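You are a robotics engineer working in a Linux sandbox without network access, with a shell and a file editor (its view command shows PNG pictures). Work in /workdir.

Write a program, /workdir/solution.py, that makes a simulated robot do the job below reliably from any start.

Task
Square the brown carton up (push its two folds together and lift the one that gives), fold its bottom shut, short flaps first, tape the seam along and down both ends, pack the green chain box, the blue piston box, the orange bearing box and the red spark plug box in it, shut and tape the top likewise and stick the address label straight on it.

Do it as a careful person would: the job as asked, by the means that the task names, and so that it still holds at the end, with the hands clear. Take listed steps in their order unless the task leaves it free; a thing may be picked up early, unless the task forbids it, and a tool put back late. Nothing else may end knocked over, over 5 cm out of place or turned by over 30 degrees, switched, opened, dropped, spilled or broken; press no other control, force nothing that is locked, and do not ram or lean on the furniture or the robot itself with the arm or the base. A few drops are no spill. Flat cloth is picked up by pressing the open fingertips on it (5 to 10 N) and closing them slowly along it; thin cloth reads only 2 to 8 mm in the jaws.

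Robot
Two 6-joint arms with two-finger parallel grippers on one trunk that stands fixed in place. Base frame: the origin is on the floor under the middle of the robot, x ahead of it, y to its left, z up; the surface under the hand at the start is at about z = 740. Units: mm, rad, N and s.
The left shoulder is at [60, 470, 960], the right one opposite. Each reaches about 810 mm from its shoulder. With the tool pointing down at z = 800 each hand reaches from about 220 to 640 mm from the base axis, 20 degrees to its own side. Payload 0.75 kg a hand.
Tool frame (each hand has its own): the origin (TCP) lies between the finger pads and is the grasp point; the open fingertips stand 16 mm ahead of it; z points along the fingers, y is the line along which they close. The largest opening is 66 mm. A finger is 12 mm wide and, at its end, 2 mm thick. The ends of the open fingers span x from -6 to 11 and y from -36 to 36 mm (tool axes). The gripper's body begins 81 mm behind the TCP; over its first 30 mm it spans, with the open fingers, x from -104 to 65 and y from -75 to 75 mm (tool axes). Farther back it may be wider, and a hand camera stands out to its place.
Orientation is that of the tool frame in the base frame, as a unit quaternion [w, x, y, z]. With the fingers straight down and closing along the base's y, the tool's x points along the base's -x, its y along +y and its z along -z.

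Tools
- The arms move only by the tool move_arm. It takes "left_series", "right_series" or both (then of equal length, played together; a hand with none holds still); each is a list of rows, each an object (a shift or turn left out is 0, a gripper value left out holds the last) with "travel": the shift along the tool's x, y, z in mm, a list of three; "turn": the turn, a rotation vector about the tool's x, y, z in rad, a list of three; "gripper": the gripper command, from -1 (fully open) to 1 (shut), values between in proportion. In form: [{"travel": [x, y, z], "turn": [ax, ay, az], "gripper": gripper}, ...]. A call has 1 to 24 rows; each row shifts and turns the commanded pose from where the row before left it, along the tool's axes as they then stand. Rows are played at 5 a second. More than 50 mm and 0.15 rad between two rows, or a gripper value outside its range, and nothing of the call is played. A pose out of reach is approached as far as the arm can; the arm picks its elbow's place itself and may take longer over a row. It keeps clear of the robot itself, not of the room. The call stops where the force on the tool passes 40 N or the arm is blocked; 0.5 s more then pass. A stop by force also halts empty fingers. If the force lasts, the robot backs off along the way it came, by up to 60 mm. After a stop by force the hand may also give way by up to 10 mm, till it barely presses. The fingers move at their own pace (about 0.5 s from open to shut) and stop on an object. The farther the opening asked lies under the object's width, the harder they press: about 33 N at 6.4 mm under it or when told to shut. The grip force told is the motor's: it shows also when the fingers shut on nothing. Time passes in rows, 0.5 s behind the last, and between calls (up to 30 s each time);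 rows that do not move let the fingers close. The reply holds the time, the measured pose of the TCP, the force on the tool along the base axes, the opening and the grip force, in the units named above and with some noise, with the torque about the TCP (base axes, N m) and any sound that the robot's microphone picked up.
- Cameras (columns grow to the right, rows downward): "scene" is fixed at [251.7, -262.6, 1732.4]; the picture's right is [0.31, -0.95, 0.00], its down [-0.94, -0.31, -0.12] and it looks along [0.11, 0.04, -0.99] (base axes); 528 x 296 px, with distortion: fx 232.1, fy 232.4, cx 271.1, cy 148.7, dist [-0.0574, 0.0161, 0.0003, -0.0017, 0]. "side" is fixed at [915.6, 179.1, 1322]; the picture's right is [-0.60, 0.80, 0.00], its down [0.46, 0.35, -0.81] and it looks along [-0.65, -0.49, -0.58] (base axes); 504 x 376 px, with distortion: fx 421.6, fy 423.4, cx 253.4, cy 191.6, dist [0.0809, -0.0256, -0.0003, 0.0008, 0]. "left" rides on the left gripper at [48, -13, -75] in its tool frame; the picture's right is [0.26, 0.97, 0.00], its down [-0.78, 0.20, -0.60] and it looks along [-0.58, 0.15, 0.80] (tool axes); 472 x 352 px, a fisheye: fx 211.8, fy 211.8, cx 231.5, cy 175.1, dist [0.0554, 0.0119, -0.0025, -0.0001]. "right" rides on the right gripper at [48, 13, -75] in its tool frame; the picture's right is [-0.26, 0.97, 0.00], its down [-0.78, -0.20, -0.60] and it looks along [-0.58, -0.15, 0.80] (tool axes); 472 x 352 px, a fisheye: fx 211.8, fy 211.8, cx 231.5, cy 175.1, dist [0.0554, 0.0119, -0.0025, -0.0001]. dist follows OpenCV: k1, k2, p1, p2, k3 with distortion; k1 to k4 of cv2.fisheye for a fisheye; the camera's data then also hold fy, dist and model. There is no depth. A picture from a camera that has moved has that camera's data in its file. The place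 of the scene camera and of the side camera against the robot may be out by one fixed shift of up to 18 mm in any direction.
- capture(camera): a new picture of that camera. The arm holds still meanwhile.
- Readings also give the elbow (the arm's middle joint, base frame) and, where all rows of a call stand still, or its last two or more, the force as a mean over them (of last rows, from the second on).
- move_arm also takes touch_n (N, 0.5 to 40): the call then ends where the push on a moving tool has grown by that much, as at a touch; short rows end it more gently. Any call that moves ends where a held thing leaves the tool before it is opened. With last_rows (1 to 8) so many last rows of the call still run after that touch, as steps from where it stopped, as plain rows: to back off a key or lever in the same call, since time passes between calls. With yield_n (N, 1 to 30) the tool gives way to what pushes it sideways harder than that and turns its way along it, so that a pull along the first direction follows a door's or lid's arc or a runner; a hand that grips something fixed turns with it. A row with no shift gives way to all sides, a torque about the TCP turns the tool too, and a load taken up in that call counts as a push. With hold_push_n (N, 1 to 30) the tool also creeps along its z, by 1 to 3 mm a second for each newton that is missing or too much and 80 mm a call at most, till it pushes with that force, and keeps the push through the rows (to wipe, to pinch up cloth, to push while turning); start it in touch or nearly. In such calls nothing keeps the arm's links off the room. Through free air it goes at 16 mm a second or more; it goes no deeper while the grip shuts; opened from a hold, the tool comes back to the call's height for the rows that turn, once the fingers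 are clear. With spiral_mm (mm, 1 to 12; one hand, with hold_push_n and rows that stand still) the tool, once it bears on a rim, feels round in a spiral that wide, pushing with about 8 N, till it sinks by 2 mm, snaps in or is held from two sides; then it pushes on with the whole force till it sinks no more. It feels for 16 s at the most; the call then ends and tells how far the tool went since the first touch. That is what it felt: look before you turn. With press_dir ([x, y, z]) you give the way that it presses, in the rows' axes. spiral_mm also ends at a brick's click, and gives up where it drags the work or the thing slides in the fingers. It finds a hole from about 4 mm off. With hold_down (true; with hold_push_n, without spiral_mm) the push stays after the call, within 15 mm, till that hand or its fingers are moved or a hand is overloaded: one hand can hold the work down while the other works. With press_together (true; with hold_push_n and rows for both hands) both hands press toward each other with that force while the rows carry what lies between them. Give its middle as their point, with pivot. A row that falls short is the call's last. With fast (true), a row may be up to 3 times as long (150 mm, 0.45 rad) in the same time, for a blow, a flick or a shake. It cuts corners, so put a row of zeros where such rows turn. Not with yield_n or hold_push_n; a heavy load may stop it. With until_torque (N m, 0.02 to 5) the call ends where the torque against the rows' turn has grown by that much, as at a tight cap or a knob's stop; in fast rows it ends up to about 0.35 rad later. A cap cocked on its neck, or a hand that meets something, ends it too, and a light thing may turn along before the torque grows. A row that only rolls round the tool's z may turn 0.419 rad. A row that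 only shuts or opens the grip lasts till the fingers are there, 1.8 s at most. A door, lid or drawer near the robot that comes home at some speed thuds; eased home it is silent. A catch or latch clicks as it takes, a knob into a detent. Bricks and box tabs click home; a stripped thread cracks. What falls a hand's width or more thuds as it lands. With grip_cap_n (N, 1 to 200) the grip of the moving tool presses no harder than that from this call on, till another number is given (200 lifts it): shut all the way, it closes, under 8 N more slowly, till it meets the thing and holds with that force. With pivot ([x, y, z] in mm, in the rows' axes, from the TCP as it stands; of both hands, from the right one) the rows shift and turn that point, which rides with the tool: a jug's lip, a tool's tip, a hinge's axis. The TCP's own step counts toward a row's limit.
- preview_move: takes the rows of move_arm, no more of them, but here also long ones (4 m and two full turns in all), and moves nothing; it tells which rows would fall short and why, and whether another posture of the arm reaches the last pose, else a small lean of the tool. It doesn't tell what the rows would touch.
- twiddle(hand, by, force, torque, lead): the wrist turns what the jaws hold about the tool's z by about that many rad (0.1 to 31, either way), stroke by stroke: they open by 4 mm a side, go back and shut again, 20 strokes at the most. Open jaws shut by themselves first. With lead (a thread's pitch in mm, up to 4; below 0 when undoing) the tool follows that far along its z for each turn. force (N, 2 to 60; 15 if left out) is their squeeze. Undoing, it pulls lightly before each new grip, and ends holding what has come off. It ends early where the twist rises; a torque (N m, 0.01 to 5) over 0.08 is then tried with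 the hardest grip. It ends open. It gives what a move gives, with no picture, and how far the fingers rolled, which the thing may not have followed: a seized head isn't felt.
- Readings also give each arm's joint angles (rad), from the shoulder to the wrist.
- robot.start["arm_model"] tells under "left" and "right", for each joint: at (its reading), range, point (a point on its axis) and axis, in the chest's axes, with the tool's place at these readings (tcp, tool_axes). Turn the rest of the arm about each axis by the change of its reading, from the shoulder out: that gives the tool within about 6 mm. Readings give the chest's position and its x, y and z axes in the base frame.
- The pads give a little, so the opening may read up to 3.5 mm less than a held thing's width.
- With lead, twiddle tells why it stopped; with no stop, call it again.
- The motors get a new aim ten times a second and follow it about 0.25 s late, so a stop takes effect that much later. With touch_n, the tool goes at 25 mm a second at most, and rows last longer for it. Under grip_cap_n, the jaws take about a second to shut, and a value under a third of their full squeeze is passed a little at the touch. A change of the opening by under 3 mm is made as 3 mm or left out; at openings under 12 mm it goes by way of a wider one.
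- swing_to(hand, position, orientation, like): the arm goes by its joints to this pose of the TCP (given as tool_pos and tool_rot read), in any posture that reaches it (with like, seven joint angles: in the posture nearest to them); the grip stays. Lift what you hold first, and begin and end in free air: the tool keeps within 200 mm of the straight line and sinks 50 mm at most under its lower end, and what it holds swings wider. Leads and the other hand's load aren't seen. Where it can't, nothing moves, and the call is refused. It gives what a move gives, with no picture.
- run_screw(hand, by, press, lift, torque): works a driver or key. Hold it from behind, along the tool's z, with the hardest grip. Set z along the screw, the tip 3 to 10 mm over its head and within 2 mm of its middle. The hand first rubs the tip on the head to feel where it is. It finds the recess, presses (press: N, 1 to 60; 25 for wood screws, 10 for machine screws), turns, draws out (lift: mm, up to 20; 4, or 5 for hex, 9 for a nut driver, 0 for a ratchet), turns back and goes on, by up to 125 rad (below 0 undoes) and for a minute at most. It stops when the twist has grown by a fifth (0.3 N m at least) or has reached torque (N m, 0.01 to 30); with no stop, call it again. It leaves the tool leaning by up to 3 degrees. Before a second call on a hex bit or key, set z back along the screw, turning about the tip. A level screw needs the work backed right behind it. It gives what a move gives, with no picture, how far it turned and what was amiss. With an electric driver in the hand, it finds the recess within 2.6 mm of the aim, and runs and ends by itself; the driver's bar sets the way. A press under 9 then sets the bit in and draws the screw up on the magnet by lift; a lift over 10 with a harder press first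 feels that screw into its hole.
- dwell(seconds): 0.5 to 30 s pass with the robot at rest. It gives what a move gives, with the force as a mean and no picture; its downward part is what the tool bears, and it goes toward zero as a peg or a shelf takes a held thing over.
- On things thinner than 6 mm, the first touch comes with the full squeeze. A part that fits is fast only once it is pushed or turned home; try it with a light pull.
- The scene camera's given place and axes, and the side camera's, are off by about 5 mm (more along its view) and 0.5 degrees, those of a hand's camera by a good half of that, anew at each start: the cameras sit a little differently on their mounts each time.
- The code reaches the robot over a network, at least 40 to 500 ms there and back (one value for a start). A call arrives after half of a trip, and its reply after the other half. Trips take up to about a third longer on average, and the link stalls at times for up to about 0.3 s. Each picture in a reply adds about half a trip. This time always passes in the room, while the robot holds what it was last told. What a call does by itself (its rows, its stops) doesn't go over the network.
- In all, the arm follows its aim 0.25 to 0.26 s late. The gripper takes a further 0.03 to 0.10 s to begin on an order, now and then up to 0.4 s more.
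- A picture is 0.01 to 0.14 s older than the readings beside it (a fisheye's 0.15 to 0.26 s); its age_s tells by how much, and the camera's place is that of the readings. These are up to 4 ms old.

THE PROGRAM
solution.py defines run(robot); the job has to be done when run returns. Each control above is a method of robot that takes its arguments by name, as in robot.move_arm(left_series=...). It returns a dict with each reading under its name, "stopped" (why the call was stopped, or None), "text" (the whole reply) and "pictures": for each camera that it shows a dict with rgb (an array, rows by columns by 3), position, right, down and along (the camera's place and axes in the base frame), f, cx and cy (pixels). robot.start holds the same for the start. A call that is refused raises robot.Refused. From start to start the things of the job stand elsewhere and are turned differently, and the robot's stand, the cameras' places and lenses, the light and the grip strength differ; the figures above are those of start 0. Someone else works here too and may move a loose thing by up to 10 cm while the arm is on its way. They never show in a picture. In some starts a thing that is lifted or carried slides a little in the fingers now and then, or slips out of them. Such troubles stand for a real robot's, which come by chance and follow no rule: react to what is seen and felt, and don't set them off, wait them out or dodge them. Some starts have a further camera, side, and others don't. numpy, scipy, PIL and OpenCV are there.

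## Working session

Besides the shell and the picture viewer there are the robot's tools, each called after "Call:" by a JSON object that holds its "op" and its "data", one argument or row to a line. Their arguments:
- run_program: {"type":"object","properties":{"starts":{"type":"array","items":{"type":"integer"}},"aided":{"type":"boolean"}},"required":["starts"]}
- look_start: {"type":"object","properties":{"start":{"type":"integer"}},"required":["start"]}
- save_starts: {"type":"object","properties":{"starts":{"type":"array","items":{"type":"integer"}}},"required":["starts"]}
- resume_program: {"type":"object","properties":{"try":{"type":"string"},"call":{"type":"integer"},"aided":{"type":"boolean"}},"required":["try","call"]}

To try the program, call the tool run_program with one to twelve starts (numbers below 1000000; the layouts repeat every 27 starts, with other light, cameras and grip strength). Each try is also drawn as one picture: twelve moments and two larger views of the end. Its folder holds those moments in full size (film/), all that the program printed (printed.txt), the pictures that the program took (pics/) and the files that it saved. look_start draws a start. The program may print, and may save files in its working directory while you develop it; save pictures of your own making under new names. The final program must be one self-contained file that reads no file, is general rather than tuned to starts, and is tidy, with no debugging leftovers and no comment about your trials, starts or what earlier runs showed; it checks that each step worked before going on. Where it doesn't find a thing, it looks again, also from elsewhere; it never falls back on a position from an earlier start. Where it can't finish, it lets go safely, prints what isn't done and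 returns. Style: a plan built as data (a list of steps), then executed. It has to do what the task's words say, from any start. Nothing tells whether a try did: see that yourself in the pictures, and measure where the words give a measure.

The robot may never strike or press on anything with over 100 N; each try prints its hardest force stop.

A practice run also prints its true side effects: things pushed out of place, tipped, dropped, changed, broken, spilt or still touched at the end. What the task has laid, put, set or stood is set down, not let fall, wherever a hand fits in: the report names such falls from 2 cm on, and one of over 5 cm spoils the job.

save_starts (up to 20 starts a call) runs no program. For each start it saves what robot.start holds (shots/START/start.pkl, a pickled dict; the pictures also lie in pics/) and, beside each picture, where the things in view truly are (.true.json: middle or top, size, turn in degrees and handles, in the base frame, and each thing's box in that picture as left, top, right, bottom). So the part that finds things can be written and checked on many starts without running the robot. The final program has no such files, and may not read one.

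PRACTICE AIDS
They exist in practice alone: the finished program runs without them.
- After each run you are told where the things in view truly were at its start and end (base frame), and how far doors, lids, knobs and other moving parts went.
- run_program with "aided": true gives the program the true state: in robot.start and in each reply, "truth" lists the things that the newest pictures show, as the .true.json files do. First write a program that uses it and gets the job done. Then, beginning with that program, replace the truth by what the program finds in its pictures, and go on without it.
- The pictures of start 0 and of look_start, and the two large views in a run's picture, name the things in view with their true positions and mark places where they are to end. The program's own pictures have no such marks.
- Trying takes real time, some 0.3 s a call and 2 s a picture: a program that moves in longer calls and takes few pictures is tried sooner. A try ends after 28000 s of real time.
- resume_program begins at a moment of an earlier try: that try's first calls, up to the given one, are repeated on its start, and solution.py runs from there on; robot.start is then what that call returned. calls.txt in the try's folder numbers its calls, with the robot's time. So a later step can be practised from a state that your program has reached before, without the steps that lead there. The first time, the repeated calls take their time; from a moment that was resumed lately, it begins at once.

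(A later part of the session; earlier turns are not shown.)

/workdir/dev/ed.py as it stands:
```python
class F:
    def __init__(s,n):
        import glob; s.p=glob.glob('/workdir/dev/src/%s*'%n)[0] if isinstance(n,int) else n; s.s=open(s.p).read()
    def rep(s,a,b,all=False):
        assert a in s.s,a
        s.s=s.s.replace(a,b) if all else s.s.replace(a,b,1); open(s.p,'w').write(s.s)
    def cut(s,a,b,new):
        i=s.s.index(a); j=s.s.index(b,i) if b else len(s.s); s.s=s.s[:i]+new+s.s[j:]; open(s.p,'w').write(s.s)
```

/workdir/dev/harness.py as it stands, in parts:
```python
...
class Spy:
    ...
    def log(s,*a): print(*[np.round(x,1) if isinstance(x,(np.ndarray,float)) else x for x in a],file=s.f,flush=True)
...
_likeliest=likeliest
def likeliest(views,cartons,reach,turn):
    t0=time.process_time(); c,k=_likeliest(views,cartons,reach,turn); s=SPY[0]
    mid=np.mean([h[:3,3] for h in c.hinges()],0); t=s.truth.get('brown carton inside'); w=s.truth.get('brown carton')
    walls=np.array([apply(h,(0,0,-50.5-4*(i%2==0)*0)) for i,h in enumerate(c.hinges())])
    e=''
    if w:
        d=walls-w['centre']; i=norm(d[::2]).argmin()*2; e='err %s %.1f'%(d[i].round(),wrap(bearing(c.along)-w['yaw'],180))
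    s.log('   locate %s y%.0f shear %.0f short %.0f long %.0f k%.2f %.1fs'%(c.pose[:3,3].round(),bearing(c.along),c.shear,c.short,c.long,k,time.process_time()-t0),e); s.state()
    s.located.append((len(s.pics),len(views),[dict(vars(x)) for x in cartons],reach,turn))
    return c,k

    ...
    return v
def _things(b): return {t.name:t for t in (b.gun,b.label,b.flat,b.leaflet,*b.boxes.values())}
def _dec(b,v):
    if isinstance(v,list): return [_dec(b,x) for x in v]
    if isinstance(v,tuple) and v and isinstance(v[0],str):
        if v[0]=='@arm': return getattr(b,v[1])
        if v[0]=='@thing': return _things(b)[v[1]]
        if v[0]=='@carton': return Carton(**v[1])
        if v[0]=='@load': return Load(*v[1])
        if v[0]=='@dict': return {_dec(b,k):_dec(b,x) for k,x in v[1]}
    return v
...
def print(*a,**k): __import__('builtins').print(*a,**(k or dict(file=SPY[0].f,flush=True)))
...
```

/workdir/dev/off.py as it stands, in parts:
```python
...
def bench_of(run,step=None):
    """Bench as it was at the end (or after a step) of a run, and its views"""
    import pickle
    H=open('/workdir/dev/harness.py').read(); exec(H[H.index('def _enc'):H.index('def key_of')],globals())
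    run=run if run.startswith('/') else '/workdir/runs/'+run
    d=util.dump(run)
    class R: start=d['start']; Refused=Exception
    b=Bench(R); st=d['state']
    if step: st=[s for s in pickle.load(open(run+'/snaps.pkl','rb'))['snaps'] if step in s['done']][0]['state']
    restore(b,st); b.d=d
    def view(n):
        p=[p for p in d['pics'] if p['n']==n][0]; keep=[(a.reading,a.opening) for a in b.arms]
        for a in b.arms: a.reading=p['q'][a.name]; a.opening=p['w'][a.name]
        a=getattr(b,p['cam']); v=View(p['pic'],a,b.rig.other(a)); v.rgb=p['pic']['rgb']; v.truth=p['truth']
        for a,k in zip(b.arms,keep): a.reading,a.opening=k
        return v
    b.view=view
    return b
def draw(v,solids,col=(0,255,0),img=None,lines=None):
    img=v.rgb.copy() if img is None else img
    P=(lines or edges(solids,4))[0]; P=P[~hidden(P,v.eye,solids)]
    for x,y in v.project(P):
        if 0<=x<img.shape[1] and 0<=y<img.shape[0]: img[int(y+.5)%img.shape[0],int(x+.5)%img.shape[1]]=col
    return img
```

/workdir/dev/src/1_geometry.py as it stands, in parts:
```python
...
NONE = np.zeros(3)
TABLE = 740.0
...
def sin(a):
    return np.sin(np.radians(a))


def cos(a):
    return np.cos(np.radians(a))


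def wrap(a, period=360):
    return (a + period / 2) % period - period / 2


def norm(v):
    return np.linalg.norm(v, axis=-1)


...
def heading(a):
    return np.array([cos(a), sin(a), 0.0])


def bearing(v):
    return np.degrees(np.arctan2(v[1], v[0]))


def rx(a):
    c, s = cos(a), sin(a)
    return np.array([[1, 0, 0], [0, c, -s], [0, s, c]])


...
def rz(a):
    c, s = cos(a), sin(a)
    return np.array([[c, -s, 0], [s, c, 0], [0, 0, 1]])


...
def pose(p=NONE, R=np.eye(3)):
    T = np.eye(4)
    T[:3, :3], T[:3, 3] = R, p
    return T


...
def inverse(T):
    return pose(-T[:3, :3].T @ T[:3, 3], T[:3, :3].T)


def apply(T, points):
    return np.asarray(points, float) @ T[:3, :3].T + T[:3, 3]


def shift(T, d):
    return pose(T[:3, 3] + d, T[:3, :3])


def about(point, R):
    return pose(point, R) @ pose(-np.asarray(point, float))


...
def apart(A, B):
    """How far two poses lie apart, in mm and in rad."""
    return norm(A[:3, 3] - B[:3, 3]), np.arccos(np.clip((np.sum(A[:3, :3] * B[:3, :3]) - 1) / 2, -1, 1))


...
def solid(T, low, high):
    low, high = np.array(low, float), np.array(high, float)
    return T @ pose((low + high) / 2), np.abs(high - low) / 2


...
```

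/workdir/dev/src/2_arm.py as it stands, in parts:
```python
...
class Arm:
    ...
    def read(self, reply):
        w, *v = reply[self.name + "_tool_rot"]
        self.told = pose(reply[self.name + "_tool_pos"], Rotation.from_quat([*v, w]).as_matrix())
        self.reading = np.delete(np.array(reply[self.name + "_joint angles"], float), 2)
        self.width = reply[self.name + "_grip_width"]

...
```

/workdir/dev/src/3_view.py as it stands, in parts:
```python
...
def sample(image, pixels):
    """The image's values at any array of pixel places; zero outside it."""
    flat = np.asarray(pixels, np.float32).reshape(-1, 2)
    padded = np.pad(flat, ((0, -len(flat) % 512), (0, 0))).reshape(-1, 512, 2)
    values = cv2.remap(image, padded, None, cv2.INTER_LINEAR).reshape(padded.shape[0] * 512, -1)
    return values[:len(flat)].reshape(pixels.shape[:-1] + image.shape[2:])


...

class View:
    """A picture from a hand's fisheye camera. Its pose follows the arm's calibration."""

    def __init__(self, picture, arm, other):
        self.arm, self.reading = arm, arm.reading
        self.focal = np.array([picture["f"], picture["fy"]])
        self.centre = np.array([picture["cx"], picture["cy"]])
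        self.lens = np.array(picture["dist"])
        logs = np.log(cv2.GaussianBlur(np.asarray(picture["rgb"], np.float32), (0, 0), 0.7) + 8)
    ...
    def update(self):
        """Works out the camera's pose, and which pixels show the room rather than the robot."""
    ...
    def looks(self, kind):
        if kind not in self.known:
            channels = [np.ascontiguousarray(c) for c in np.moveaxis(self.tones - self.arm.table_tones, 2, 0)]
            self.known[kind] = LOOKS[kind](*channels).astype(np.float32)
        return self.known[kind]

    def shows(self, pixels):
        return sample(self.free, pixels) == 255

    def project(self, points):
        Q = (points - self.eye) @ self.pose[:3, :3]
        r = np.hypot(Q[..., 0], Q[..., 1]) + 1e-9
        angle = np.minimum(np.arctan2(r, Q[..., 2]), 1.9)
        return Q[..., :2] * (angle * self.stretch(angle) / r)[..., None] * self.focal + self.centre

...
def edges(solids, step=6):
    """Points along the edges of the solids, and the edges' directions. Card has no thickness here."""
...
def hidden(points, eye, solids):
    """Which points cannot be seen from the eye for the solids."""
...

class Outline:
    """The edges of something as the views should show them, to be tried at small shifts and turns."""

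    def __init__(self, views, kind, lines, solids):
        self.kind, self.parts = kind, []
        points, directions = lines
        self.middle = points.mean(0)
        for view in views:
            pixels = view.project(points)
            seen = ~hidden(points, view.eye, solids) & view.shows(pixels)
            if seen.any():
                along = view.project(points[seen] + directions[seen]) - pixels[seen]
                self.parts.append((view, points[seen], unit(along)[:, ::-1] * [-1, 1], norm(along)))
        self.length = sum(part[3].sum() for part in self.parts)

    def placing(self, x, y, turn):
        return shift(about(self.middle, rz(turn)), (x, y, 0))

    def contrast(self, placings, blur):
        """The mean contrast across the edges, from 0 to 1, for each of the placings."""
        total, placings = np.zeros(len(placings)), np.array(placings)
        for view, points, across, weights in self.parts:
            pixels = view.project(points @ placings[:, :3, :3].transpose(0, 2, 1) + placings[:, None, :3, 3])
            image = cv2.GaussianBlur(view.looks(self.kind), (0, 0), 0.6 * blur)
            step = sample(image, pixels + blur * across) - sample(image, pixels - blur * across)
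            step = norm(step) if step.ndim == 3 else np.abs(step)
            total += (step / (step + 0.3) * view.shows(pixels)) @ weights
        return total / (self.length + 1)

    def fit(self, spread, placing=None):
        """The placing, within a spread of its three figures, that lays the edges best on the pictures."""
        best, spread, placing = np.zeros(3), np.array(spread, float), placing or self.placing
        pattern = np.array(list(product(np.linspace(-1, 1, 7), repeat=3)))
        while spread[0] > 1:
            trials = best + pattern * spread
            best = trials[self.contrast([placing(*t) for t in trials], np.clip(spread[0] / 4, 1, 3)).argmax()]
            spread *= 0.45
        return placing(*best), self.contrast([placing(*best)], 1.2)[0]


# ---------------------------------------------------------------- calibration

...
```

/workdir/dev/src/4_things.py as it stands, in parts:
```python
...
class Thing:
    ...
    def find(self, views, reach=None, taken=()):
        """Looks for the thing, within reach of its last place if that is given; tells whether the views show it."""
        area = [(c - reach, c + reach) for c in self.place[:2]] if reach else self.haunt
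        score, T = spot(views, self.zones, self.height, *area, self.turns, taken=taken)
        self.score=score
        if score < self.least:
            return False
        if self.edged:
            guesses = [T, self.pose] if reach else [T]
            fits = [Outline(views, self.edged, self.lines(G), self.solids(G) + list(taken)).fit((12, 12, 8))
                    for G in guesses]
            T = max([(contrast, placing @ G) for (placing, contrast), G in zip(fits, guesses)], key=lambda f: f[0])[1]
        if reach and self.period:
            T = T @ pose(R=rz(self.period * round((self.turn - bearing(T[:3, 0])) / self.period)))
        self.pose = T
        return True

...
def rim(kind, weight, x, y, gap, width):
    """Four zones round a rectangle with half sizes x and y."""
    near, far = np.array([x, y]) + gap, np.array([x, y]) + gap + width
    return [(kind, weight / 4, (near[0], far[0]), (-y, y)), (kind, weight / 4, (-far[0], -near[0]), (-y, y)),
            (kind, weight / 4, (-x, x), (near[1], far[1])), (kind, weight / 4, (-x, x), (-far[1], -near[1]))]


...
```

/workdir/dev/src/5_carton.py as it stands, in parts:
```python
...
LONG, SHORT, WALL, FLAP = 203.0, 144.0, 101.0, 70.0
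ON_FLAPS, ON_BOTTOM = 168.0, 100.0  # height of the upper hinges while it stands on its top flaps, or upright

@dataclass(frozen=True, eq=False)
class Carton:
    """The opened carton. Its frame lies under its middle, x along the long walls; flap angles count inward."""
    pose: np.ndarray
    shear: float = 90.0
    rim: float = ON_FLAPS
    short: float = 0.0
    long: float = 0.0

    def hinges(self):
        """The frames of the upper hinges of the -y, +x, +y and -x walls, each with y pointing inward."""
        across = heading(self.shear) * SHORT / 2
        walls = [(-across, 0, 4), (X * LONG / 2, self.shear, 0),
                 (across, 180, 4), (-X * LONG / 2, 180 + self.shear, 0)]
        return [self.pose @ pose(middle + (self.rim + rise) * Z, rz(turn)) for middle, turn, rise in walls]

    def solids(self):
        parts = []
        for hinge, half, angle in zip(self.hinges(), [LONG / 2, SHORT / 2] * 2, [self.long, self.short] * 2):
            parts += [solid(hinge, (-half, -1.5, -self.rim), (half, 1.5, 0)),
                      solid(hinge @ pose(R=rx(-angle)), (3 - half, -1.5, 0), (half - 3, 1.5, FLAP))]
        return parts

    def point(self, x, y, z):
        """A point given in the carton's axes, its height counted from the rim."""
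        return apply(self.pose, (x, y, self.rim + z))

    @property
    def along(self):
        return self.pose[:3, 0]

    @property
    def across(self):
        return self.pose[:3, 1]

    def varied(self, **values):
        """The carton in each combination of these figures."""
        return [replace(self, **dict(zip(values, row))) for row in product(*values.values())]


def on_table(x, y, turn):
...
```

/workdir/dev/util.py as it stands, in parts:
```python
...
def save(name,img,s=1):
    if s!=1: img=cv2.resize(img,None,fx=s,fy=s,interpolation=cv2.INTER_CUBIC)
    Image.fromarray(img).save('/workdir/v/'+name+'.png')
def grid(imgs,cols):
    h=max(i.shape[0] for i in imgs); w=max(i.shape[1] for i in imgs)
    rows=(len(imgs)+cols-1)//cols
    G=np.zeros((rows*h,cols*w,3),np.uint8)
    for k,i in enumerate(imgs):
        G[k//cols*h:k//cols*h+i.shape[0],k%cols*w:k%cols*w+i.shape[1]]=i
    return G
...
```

```bash
cd /workdir/dev; rm patch.py; cat ed.py; python - <<'E'
import sys; sys.path.insert(0,'/workdir/dev')
from ed import F
f=F(5)
s=open('/workdir/dev/src/5_carton.py').read()
a=s.index('@dataclass(frozen=True'); 
new='''@dataclass(frozen=True, eq=False)
class Carton:
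    """The opened carton. Its frame lies under its middle, x along the long walls; flap angles count inward."""
    pose: np.ndarray
    shear: float = 90.0
    rim: float = ON_FLAPS
    flaps: tuple = (0, 0, 0, 0)

    def hinges(self):
        """The frames of the upper hinges of the -y, +x, +y and -x walls, each with y pointing inward."""
        across = heading(self.shear) * SHORT / 2
        walls = [(-across, 0, 4), (X * LONG / 2, self.shear, 0),
                 (across, 180, 4), (-X * LONG / 2, 180 + self.shear, 0)]
        return [self.pose @ pose(middle + (self.rim + rise) * Z, rz(turn)) for middle, turn, rise in walls]

    def solids(self):
        """Each wall, followed by its upper flap."""
        parts = []
        for hinge, half, angle in zip(self.hinges(), [LONG / 2, SHORT / 2] * 2, self.flaps):
            parts += [solid(hinge, (-half, -1.5, -self.rim), (half, 1.5, 0)),
                      solid(hinge @ pose(R=rx(-angle)), (3 - half, -1.5, 0), (half - 3, 1.5, FLAP))]
        return parts

    def point(self, x, y, z):
        """A point given in the carton's axes, its height counted from the rim."""
        return apply(self.pose, (x, y, self.rim + z))

    @property
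    def along(self):
        return self.pose[:3, 0]

    @property
    def across(self):
        return self.pose[:3, 1]

    @property
    def long(self):
        return self.flaps[0::2]

    @property
    def short(self):
        return self.flaps[1::2]

    def folded(self, long=None, short=None):
        """The carton with a pair of its flaps at another angle."""
        return replace(self, flaps=tuple(old if new is None else new for old, new in zip(self.flaps, [long, short] * 2)))


def on_table(x, y, turn):
    return pose((x, y, TABLE), rz(turn))


def lying(flat, shear):
    """The carton on its side, opened from the flat one's pose to this angle."""
    middle = (SHORT / 2 * cos(shear), FLAP + WALL / 2, 2 + SHORT / 2 * sin(shear))
    return Carton(flat @ pose(middle, rx(90)), shear)


'''
open('/workdir/dev/src/5_carton.py','w').write(s[:a]+new+s[s.index('def likeliest'):])
h=open('/workdir/dev/harness.py').read()
h=h.replace("if v[0]=='@carton': return Carton(**v[1])","if v[0]=='@carton': return _carton(v[1])")
h=h.replace("def _things(b):","def _carton(d):\n    d=dict(d)\n    if 'short' in d: d['flaps']=(d.pop('long'),d.pop('short'))*2\n    return Carton(**d)\ndef _things(b):")
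open('/workdir/dev/harness.py','w').write(h)
E
cat > loc.py <<'E'
from off import *
import pickle
H=open('/workdir/dev/harness.py').read(); exec(H[H.index('def _carton'):H.index('def _things')])
def load(f='/tmp/loc.pkl'):
    D=pickle.load(open(f,'rb'))
    for d in D:
        V=[]
        for x in d['views']:
            v=View.__new__(View); vars(v).update(x); v.known={}; v.arm=type('A',(),dict(table_tones=x['tt'],name=x['arm']))
            logs=np.log(cv2.GaussianBlur(np.asarray(v.rgb,np.float32),(0,0),0.7)+8)
            v.tones=np.dstack([logs[...,0]-logs[...,1],logs[...,2]-logs[...,1],logs.mean(2)]); V.append(v)
        d['views']=V; d['cs']=[_carton(c) for c in d['cs']]; d['guess']=g=d['cs'][len(d['cs'])//2]; d['true']=true_carton(d['tr'],g)
    return D
E
python - <<'E'
h=open('/workdir/dev/harness.py').read()
h=h.replace("def _things(b):",'''def true_carton(tr,g):
    w=tr['brown carton']; now=lambda k,d=None:tr.get('brown carton '+k,{}).get('now',d)
    shear=now('left wall',now('right wall')); shear=180-now('back wall',180-g.shear) if shear is None else shear
    if abs(g.pose[2,2])<0.5: return lying(on_table(*w['centre'][:2],w['yaw']),shear)
    up=w['centre'][2]<820; end=' top flap' if up else ' bottom flap'
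    F=on_table(*w['centre'][:2],w['yaw'])
    if up: C=Carton(F@pose(-SHORT/2*heading(180-shear)),180-shear,ON_BOTTOM); names=['back','right','front','left']
    else: C=Carton(F@pose(SHORT/2*heading(shear)),shear,ON_FLAPS); names=['front','right','back','left']
    if C.along@g.along<0: C=replace(C,pose=C.pose@pose(R=rz(180))); names=names[2:]+names[:2]
    return replace(C,flaps=tuple(now(n+end,a) for n,a in zip(names,g.flaps)))
def _things(b):''')
open('/workdir/dev/harness.py','w').write(h)
E
cat > /tmp/a.py <<'E'
from loc import *
D=load(); ims=[]
seen=set()
for d in D:
    if d['step'] in seen: continue
    seen.add(d['step']); v=d['views'][0]; im=draw(v,d['true'].solids()); cv2.putText(im,d['step'][:26],(3,14),0,0.5,(255,255,0),1); ims.append(im)
util.save('a',util.grid(ims[:16],4))
E
./py /tmp/a.py
```

```text
class F:
    def __init__(s,n):
        import glob; s.p=glob.glob('/workdir/dev/src/%s*'%n)[0] if isinstance(n,int) else n; s.s=open(s.p).read()
    def rep(s,a,b,all=False):
        assert a in s.s,a
        s.s=s.s.replace(a,b) if all else s.s.replace(a,b,1); open(s.p,'w').write(s.s)
    def cut(s,a,b,new):
        i=s.s.index(a); j=s.s.index(b,i) if b else len(s.s); s.s=s.s[:i]+new+s.s[j:]; open(s.p,'w').write(s.s)
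```

View /workdir/v/a.png

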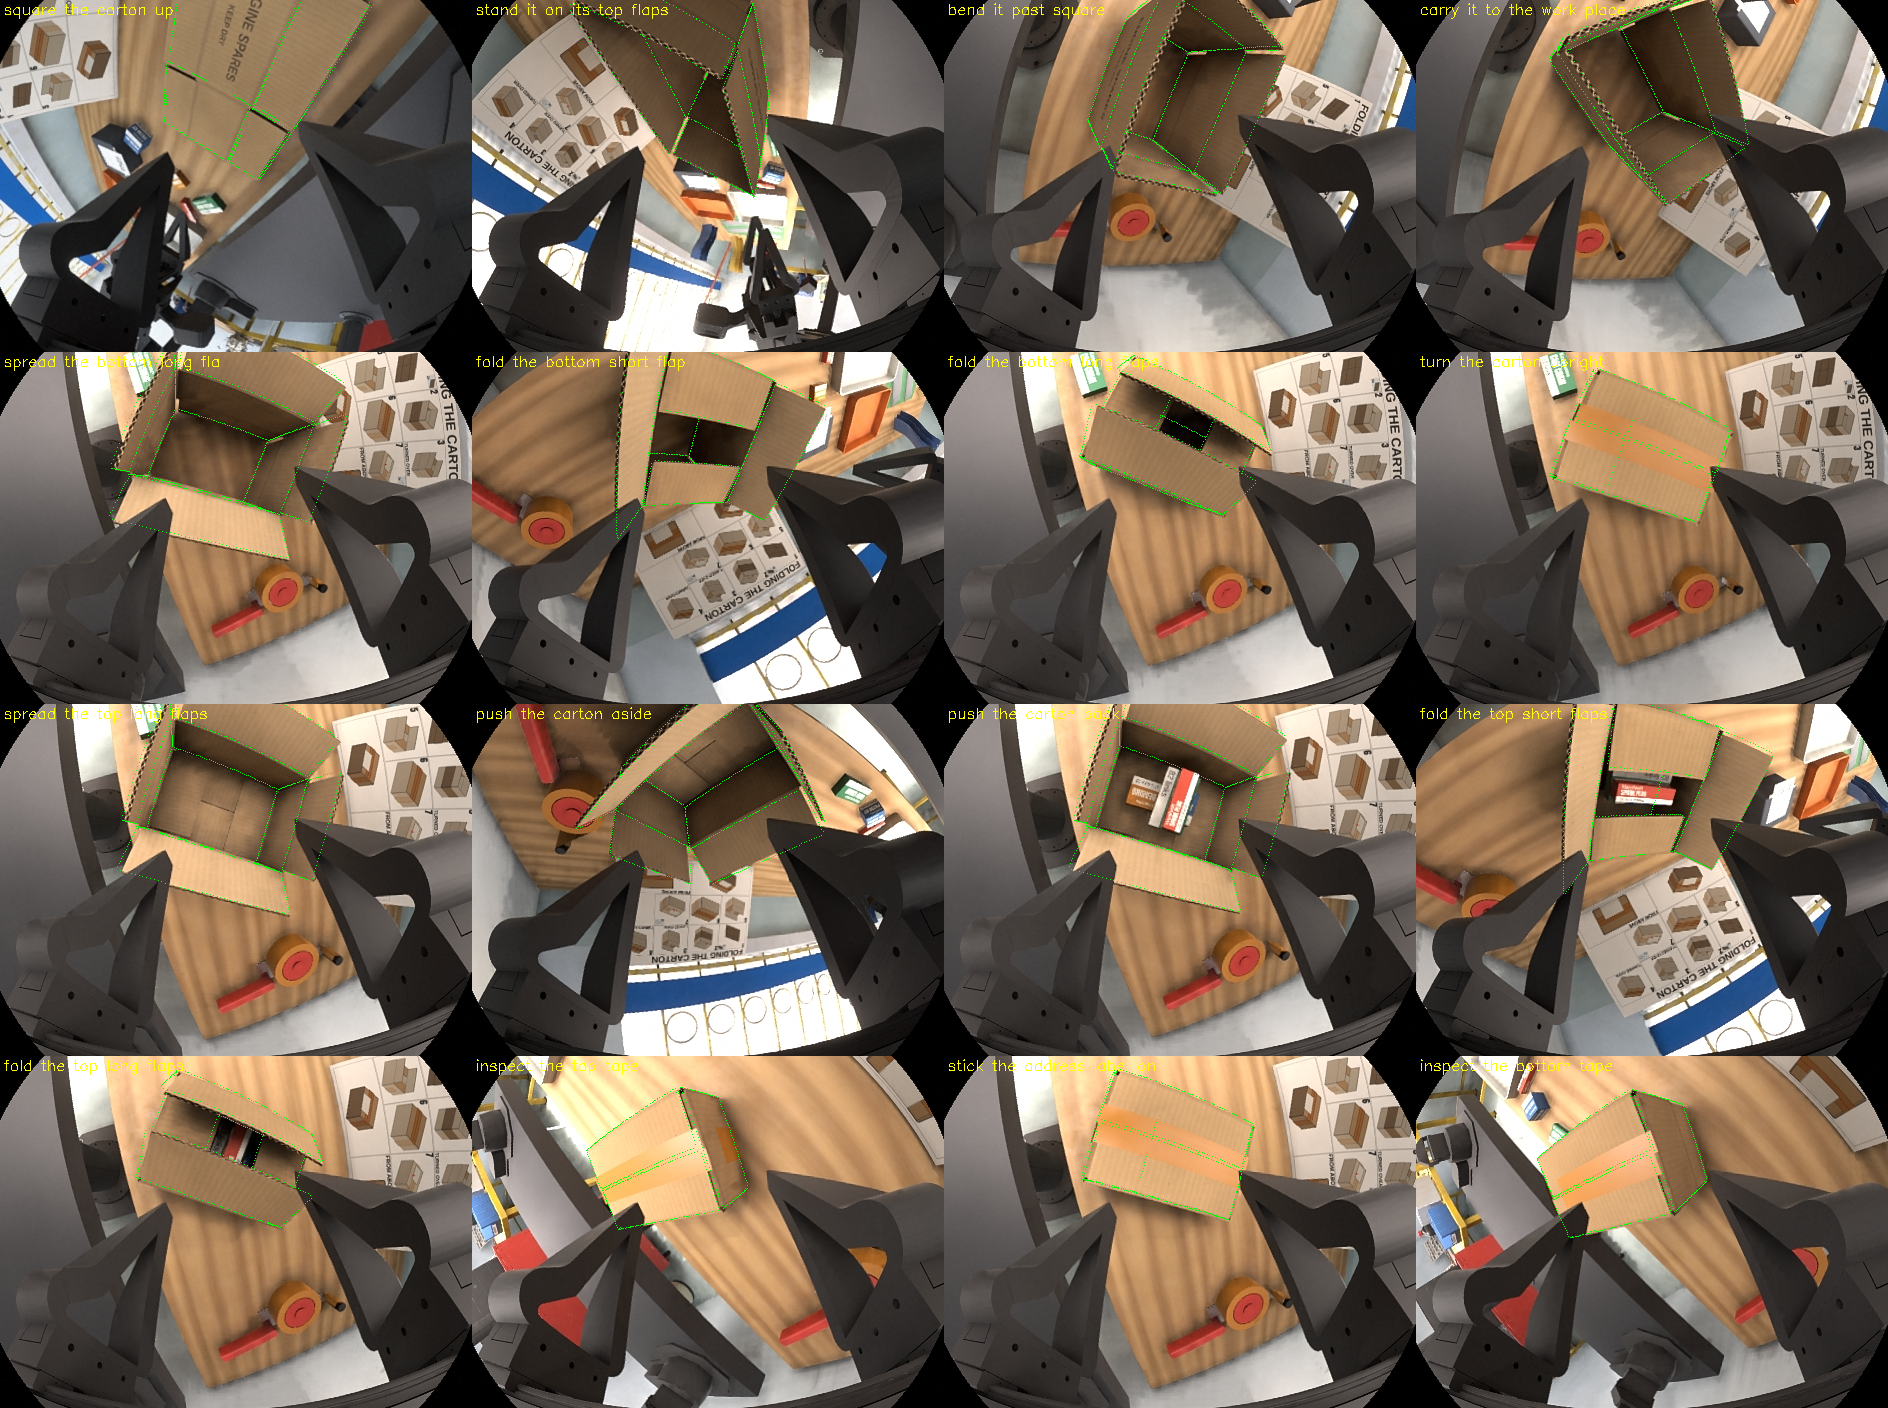

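```bash
cd /workdir/dev; cp -r src /tmp/src_065; python - <<'E'
import sys; sys.path.insert(0,'/workdir/dev')
from ed import F
f=F(3)
f.rep('''    def shows(self, pixels):''','''    def ridges(self, kind, blur):
        """How much more edge there is at each pixel than round it: the xx, xy and yy parts of that tensor."""
        if (kind, blur) not in self.known:
            image, free = self.looks(kind), np.dstack([self.free == 255] * 3).astype(np.float32)
            x, y = (np.atleast_3d(cv2.Sobel(image, -1, *order)) / 8 for order in ((1, 0), (0, 1)))
            tensor = np.dstack([(x * x).sum(2), 2 * (x * y).sum(2), (y * y).sum(2)])
            tensor *= free / (tensor[..., :1] + tensor[..., 2:] + FAINT ** 2)
            near, wide = (cv2.GaussianBlur(tensor, (0, 0), s) / (cv2.GaussianBlur(free, (0, 0), s) + 1e-3)
                          for s in (blur, 3 * blur + 1))
            self.known[kind, blur] = (near - wide) * free
        return self.known[kind, blur]

    def shows(self, pixels):''')
f.rep('''class View:''','''FAINT = 0.1  # the step, per pixel, of an edge that counts half


class View:''')
f.cut('class Outline:','# ---------------------------------------------------------------- calibration','''class Outline:
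    """The edges of something as the views should show them, to be tried at small shifts and turns."""

    def __init__(self, views, kind, lines, solids):
        self.kind, self.parts = kind, []
        points, directions = lines
        self.middle = points.mean(0)
        for view in views:
            pixels = view.project(points)
            seen = ~hidden(points, view.eye, solids)
            if seen.any():
                x, y = (view.project(points[seen] + directions[seen]) - pixels[seen]).T
                weights = np.column_stack([y * y, -x * y, x * x]) / np.hypot(x, y)[:, None] ** 1.5
                self.parts.append((view, points[seen], weights))
        self.length = sum(weights[view.shows(view.project(points)), ::2].sum() for view, points, weights in self.parts)

    def placing(self, x, y, turn):
        return shift(about(self.middle, rz(turn)), (x, y, 0))

    def support(self, placings, blur):
        """How much edge the pictures show along the outline, for each of the placings."""
        total, placings = np.zeros(len(placings)), np.array(placings, np.float32)
        for view, points, weights in self.parts:
            pixels = view.project(points @ placings[:, :3, :3].transpose(0, 2, 1) + placings[:, None, :3, 3])
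            total += np.tensordot(sample(view.ridges(self.kind, blur), pixels), weights)
        return total

    def peaks(self, reach, turn, count):
        """The best few placings, well apart, on a coarse grid."""
        shifts, turns = (np.linspace(-far, far, 2 * int(np.ceil(far / step)) + 1) for far, step in ((reach, 6), (turn, 4)))
        trials = np.array(list(product(shifts, shifts, turns)))
        scores = np.concatenate([self.support([self.placing(*trial) for trial in part], 3.5)
                                 for part in np.array_split(trials, len(trials) // 400 + 1)])
        for _ in range(count):
            peak = trials[scores.argmax()]
            scores[norm((trials - peak) * [1, 1, 1.5]) < 10] = -np.inf
            yield peak

    def refined(self, trial):
        """The placing near a trial that has the most support, and that support."""
        pattern = np.array(list(product((-1, 0, 1), repeat=3))) * [1, 1, 0.6]
        for step, blur in ((3, 2.2), (2, 2.2), (1.5, 1.4), (1, 1.4), (0.5, 1.4)):
            scores = self.support([self.placing(*t) for t in trial + pattern * step], blur)
            trial = trial + pattern[scores.argmax()] * step
        return self.placing(*trial), scores.max()

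    def fit(self, reach, turn):
        return max((self.refined(peak) for peak in self.peaks(reach, turn, 3)), key=lambda fit: fit[1])


''')
f=F(4)
f.rep(".fit((12, 12, 8))",".fit(12, 8)")
f=F(5)
f.cut('def likeliest',None,'''def outline_of(views, carton):
    return Outline(views, "shade", edges(carton.solids(), 8), carton.solids())


def with_flaps_seen(views, carton, expected):
    """The carton with each flap at the angle that the views show, which is rather near the expected one."""
    for i, usual in enumerate(expected):
        def support(angle):
            solids = replace(carton, flaps=(*carton.flaps[:i], angle, *carton.flaps[i + 1:])).solids()
            outline = Outline(views, "shade", edges([solids[2 * i + 1]], 8), solids)
            return outline.support([pose()], 2.2)[0] - PRIOR * min(abs(angle - usual), 25)
        angle = max([usual, *(range(-10, 101, 6) if i % 2 else range(-62, 91, 6))], key=support)
        angle = max([angle + step for step in (0, -1.5, 1.5, -3, 3)], key=support)
        carton = replace(carton, flaps=(*carton.flaps[:i], angle, *carton.flaps[i + 1:]))
    return carton


PRIOR = 0.03


def likeliest(views, cartons, reach, turn):
    """The carton as the views show it, starting from these guesses; and how well its edges are seen, from 0 to 1."""
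    def settled(carton, reach=0, turn=0):
        outline = outline_of(views, carton)
        placing, support = outline.fit(reach, turn) if reach else outline.refined(NONE)
        return replace(carton, pose=placing @ carton.pose), support, support / (outline.length + 20)

    def finest(fits):
        return max(fits, key=lambda fit: fit[1])
    carton, _, clarity = finest([settled(guess, reach, turn) for guess in cartons])
    if carton.pose[2, 2] > 0.5:
        expected = carton.flaps
        for changes in ((0, -6, 6), (0, -2.5, 2.5)):
            carton = with_flaps_seen(views, carton, expected)
            carton, _, clarity = finest([settled(replace(carton, shear=carton.shear + change)) for change in changes])
    return carton, clarity
''')
E
cat > tloc.py <<'E'
from loc import *
import multiprocessing as mp
D=load(sys.argv[1]); 
for a in sys.argv[2:]: exec(a)
def one(i):
    d=D[i]; t=d['true']; rng=np.random.default_rng(i); t0=time.process_time()
    o=outline_of(d['views'],t); P,s=o.fit(10,3); ref=replace(t,pose=P@t.pose); kr=s/(o.length+20)
    g=d['guess']; lie=t.pose[2,2]<0.5
    off=np.r_[rng.uniform(-17,17,2),0]; R=rz(rng.uniform(-5,5))
    if lie: cs=[replace(c,pose=shift(about(t.pose[:3,3],R),off)@c.pose) for c in d['cs']]
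    else: cs=[replace(g,pose=shift(ref.pose,off)@pose(R=R))]
    if 'stand' in d['step']: cs=[replace(cs[0],shear=42)]
    c,k=likeliest(d['views'],cs,24,8)
    e=np.r_[c.pose[:2,3]-ref.pose[:2,3],wrap(bearing(c.along)-bearing(ref.along)),c.shear-t.shear]; fe=np.subtract(c.flaps,t.flaps)
    bad=np.abs(e[:2]).max()>5 or abs(e[2])>2.5 or abs(e[3])>4 or np.abs(fe).max()>7
    return '%s %s #%d %-18s kref %.3f k %.3f e%s flaps%s true%s %.1fs'%('BAD' if bad else '   ',d['run'][-2:],d['n'],d['step'][:18],kr,k,e.round().astype(int),fe.round().astype(int),np.round(t.flaps).astype(int),time.process_time()-t0)
cv2.setNumThreads(1)
R=mp.Pool(2).map(one,range(len(D)),1)
print('\n'.join(r for r in R if r.startswith('BAD') or 'ALL' in globals())); print(sum(r.startswith('BAD') for r in R),'of',len(R))
E
export OMP_NUM_THREADS=1 OPENBLAS_NUM_THREADS=1; time ./py tloc.py /tmp/loc.pkl ALL=1
```

```text
BAD 13 #61 square the carton  kref 0.109 k 0.065 e[ 5 11 -2 47] flaps[0 0 0 0] true[0 0 0 0] 0.8s
BAD 19 #39 square the carton  kref 0.125 k 0.044 e[-3 12 -4 35] flaps[0 0 0 0] true[0 0 0 0] 0.6s
BAD t3 #46 square the carton  kref 0.112 k 0.055 e[ -3 -58   1  29] flaps[0 0 0 0] true[0 0 0 0] 0.6s
    19 #39 square the carton  kref 0.126 k 0.091 e[ 0  0  0 -2] flaps[0 0 0 0] true[0 0 0 0] 0.7s
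    19 #53 stand it on its to kref 0.162 k 0.162 e[-1 -1  0 -1] flaps[ 1  1 -3 -2] true[ 1 -1  1  0] 0.9s
    19 #66 bend it past squar kref 0.110 k 0.107 e[-1  0  1 -1] flaps[ 0 -1 -2  0] true[ 0  1  0 -2] 1.1s
    19 #77 carry it to the wo kref 0.137 k 0.133 e[ 0  0  0 -1] flaps[ 0  0  1 -1] true[ 0 -1 -1  1] 0.8s
    19 #85 spread the bottom  kref 0.194 k 0.193 e[ 0 -1  0  1] flaps[-1 -1  0 -1] true[-40  -1 -38   1] 1.0s
    19 #95 fold the bottom sh kref 0.247 k 0.255 e[ 1  0 -1  1] flaps[ 2 -4  0  2] true[-40  84 -38  89] 0.8s
    19 #105 fold the bottom lo kref 0.221 k 0.224 e[0 0 0 0] flaps[ 1 -7  1  3] true[47 88 46 89] 0.8s
BAD 19 #157 turn the carton up kref 0.174 k 0.163 e[0 0 0 0] flaps[-32 -14 -88  -8] true[90 90 90 90] 0.8s
    19 #170 turn the carton up kref 0.166 k 0.165 e[0 0 0 0] flaps[ 1 -1  0  1] true[ 1 -1  0 -1] 0.8s
    19 #179 spread the top lon kref 0.208 k 0.208 e[ 0  0  0 -1] flaps[ 1 -1  0  0] true[-41  -1 -38  -1] 0.8s
    19 #188 push the carton as kref 0.197 k 0.202 e[ 2 -1  0  2] flaps[-1 -3  0  3] true[-41  -1 -38  -1] 0.8s
    19 #287 push the carton ba kref 0.215 k 0.212 e[ 0  0  0 -1] flaps[ 2 -1  0  0] true[-41  -1 -38  -1] 0.8s
    19 #297 fold the top short kref 0.214 k 0.222 e[ 0  0 -1  2] flaps[ 3 -3  0  0] true[-41  84 -38  89] 0.8s
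    19 #307 fold the top long  kref 0.226 k 0.221 e[ 0  0  0 -1] flaps[ 0 -6  1  2] true[46 87 46 89] 0.7s
BAD 19 #381 inspect the top ta kref 0.185 k 0.172 e[ 0  0  0 -1] flaps[  3 -36  -4 -12] true[90 90 90 90] 0.7s
BAD 19 #386 stick the address  kref 0.178 k 0.170 e[ 1 -1  0 -1] flaps[-64  -8 -25 -40] true[90 90 90 90] 0.7s
BAD 19 #176 inspect the bottom kref 0.206 k 0.194 e[0 0 0 0] flaps[ -5 -37  -2 -26] true[90 90 90 90] 1.1s
    55 #56 square the carton  kref 0.122 k 0.108 e[ 0 -1  0  1] flaps[0 0 0 0] true[0 0 0 0] 0.6s
    55 #70 stand it on its to kref 0.172 k 0.177 e[0 1 0 0] flaps[ 1  0 -2  0] true[ 0 -1  1  0] 0.8s
    55 #83 bend it past squar kref 0.122 k 0.126 e[-1 -1  0 -1] flaps[ 1  2 -2 -3] true[-1  0  0 -1] 1.2s
    55 #98 carry it to the wo kref 0.138 k 0.142 e[0 0 0 0] flaps[-2 -2  1  0] true[24  0  0 -2] 0.8s
    55 #111 carry it to the wo kref 0.171 k 0.180 e[0 0 0 0] flaps[ 1 -2 -2  0] true[27  0  0 -2] 1.2s
    57 #55 square the carton  kref 0.127 k 0.122 e[ 2 -2  0  1] flaps[0 0 0 0] true[0 0 0 0] 0.7s
    57 #69 stand it on its to kref 0.164 k 0.167 e[ 0  0 -1  2] flaps[ 2  1 -3 -2] true[ 1 -1  1  0] 0.8s
    57 #82 bend it past squar kref 0.131 k 0.132 e[-1  0  0  1] flaps[ 2  0 -1  0] true[ 0  0  1 -1] 1.6s
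    57 #93 carry it to the wo kref 0.137 k 0.131 e[-2  1  0  0] flaps[-1  1  0 -3] true[ 1 -1  0  0] 0.8s
BAD 57 #101 spread the bottom  kref 0.166 k 0.161 e[ 0  0  0 -1] flaps[ 0 72  0  0] true[-42  -1 -38   0] 0.9s
BAD 57 #111 fold the bottom sh kref 0.191 k 0.106 e[-15   5   0  17] flaps[ 8 80 -4 79] true[-42   0 -38   1] 1.3s
BAD 57 #114 fold the bottom sh kref 0.188 k 0.115 e[-8  2 -2 11] flaps[ 5  5  2 91] true[-42   0 -38   1] 0.8s
BAD 57 #123 fold the bottom sh kref 0.185 k 0.076 e[-16   4   0  17] flaps[77 20 -2 -1] true[-42   0 -38   1] 1.3s
BAD 57 #131 fold the bottom sh kref 0.178 k 0.075 e[25 -4  0 20] flaps[ 0 92 14 17] true[-42   0 -38   1] 0.8s
    60 #56 square the carton  kref 0.102 k 0.107 e[ 1 -3  0  2] flaps[0 0 0 0] true[0 0 0 0] 0.7s
    60 #70 stand it on its to kref 0.162 k 0.185 e[-1  1  0  1] flaps[ 2  1 -3  0] true[ 0 -1  1  0] 1.7s
    60 #83 bend it past squar kref 0.112 k 0.121 e[-2  1  0  0] flaps[ 2  0 -2  1] true[-1  0  0 -1] 0.9s
    60 #94 carry it to the wo kref 0.127 k 0.129 e[ 2 -2  1  2] flaps[0 3 2 3] true[ 0 -1  0  0] 0.8s
BAD 60 #102 spread the bottom  kref 0.201 k 0.203 e[1 0 0 1] flaps[73 -1  0  0] true[-45  -1 -36   0] 1.2s
    60 #112 fold the bottom sh kref 0.236 k 0.248 e[ 0 -1 -1  1] flaps[0 0 1 2] true[-44  82 -36  87] 0.9s
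    60 #122 fold the bottom lo kref 0.158 k 0.172 e[0 0 0 0] flaps[1 3 2 4] true[44 83 -5 88] 0.8s
BAD 60 #147 tape the bottom se kref 0.186 k 0.192 e[0 0 0 0] flaps[  1 -33   0   2] true[ 33  82 -14  88] 0.7s
    60 #163 tape the bottom se kref 0.205 k 0.220 e[-1 -1  0  0] flaps[-1 -3  1  2] true[ 44  88 -14  88] 0.7s
BAD 60 #165 tape the bottom se kref 0.146 k 0.099 e[ 39 -23  -1   5] flaps[ 42   3 105   6] true[ 44  88 -14  88] 0.5s
    67 #56 square the carton  kref 0.113 k 0.117 e[-1  1  0  0] flaps[0 0 0 0] true[0 0 0 0] 0.7s
    67 #70 stand it on its to kref 0.146 k 0.152 e[ 1  2 -1  3] flaps[2 0 2 0] true[ 0  0 -2  0] 1.1s
BAD 67 #83 bend it past squar kref 0.105 k 0.096 e[ 1  0  1 -1] flaps[17  1  1 -1] true[-1 -1 -2  1] 0.8s
    67 #94 carry it to the wo kref 0.122 k 0.131 e[ 3 -2  1  2] flaps[0 1 0 3] true[-2  1  0 -1] 1.2s
BAD 67 #102 spread the bottom  kref 0.177 k 0.186 e[1 0 0 1] flaps[-3 73 -1 -2] true[-41   1 -37  -1] 0.9s
    67 #112 fold the bottom sh kref 0.258 k 0.261 e[0 0 0 1] flaps[0 0 0 1] true[-41  83 -37  88] 1.1s
BAD 67 #122 fold the bottom lo kref 0.211 k 0.211 e[0 0 0 0] flaps[  0 -10   1  -4] true[47 88 47 88] 0.9s
    67 #147 tape the bottom se kref 0.206 k 0.199 e[1 0 0 0] flaps[0 1 0 1] true[53 89 53 89] 0.5s
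BAD 67 #149 tape the bottom se kref 0.202 k 0.185 e[ 7 -4  0  5] flaps[ 6 11  0 12] true[53 89 53 89] 0.7s
BAD 67 #162 tape the bottom se kref 0.198 k 0.193 e[ 4 -2  0  3] flaps[ 4  6 28  8] true[53 89 53 89] 0.5s
20 of 54
real	0m25.014s
user	0m47.109s
sys	0m1.128s
```

```bash
cd /workdir/dev; cat > /tmp/a.py <<'E'
from loc import *
import loc,off
import multiprocessing as mp
D=[d for d in load() if not d['run'].startswith('050')]
def outline(views,c,drop,tang,under):
    P,Dr=edges(c.solids(),8); keep=np.ones(len(P),bool)
    if drop:
        for h,a in zip(c.hinges(),c.flaps):
            if abs(a)<15: keep&=norm(apply(inverse(h),P)[:,1:])>1
    if under and min(c.long)>80:
        q=apply(inverse(c.pose),P); keep&=~((np.abs(q[:,0])<95)&(np.abs(q[:,1])<70)&(q[:,2]<c.rim+2))
    o=Outline(views,'shade',(P[keep],Dr[keep]),c.solids())
    o.parts=[(v,p,w+tang*w[:,::-1]*[1,-1,1]) for v,p,w in o.parts]
    return o
def one(a):
    i,faint,drop,tang=a; off.FAINT=faint
    d=D[i]; t=d['true']
    for v in d['views']: v.known={}
    o=outline(d['views'],t,drop,tang,1); P,s=o.fit(10,3)
    F=[o.refined(p) for p in o.peaks(42,12,8)]
    f=max([k for Q,k in F if norm(apply(Q,o.middle)-apply(P,o.middle))>8 or apart(P,Q)[1]>0.09],default=0)
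    return s/(o.length+20),f/(o.length+20)
cv2.setNumThreads(1)
pool=mp.Pool(2)
for par in [(0.1,0,0),(0.1,1,0),(0.1,1,0.4),(0.05,1,0),(0.05,1,0.4),(0.2,1,0.4),(0.03,1,0.4)]:
    R=np.array(pool.map(one,[(i,*par) for i in range(len(D))]))
    r=R[:,1]/R[:,0]
    print(par,'true min %.3f q10 %.3f med %.3f | false max %.3f q90 %.3f | ratio max %.2f q90 %.2f med %.2f'%(R[:,0].min(),*np.quantile(R[:,0],[.1,.5]),R[:,1].max(),np.quantile(R[:,1],.9),r.max(),*np.quantile(r,[.9,.5])),D[r.argmax()]['step'],D[R[:,0].argmin()]['step'],flush=True)
E
export OMP_NUM_THREADS=1 OPENBLAS_NUM_THREADS=1; time ./py /tmp/a.py
```

```text
(0.1, 0, 0) true min 0.102 q10 0.122 med 0.177 | false max 0.159 q90 0.141 | ratio max 0.84 q90 0.72 med 0.56 tape the bottom seam square the carton up
(0.1, 1, 0) true min 0.127 q10 0.156 med 0.198 | false max 0.159 q90 0.145 | ratio max 0.84 q90 0.77 med 0.56 square the carton up square the carton up
(0.1, 1, 0.4) true min 0.124 q10 0.154 med 0.190 | false max 0.159 q90 0.144 | ratio max 0.85 q90 0.78 med 0.56 tape the bottom seam square the carton up
(0.05, 1, 0) true min 0.114 q10 0.147 med 0.186 | false max 0.164 q90 0.153 | ratio max 0.82 q90 0.75 med 0.58 square the carton up bend it past square
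(0.05, 1, 0.4) true min 0.107 q10 0.135 med 0.170 | false max 0.159 q90 0.137 | ratio max 0.82 q90 0.79 med 0.54 square the carton up bend it past square
(0.2, 1, 0.4) true min 0.090 q10 0.131 med 0.170 | false max 0.138 q90 0.118 | ratio max 0.97 q90 0.77 med 0.54 tape the bottom seam tape the bottom seam
(0.03, 1, 0.4) true min 0.080 q10 0.105 med 0.141 | false max 0.138 q90 0.117 | ratio max 0.80 q90 0.76 med 0.55 square the carton up bend it past square
real	1m33.126s
user	2m39.900s
sys	0m8.908s
```

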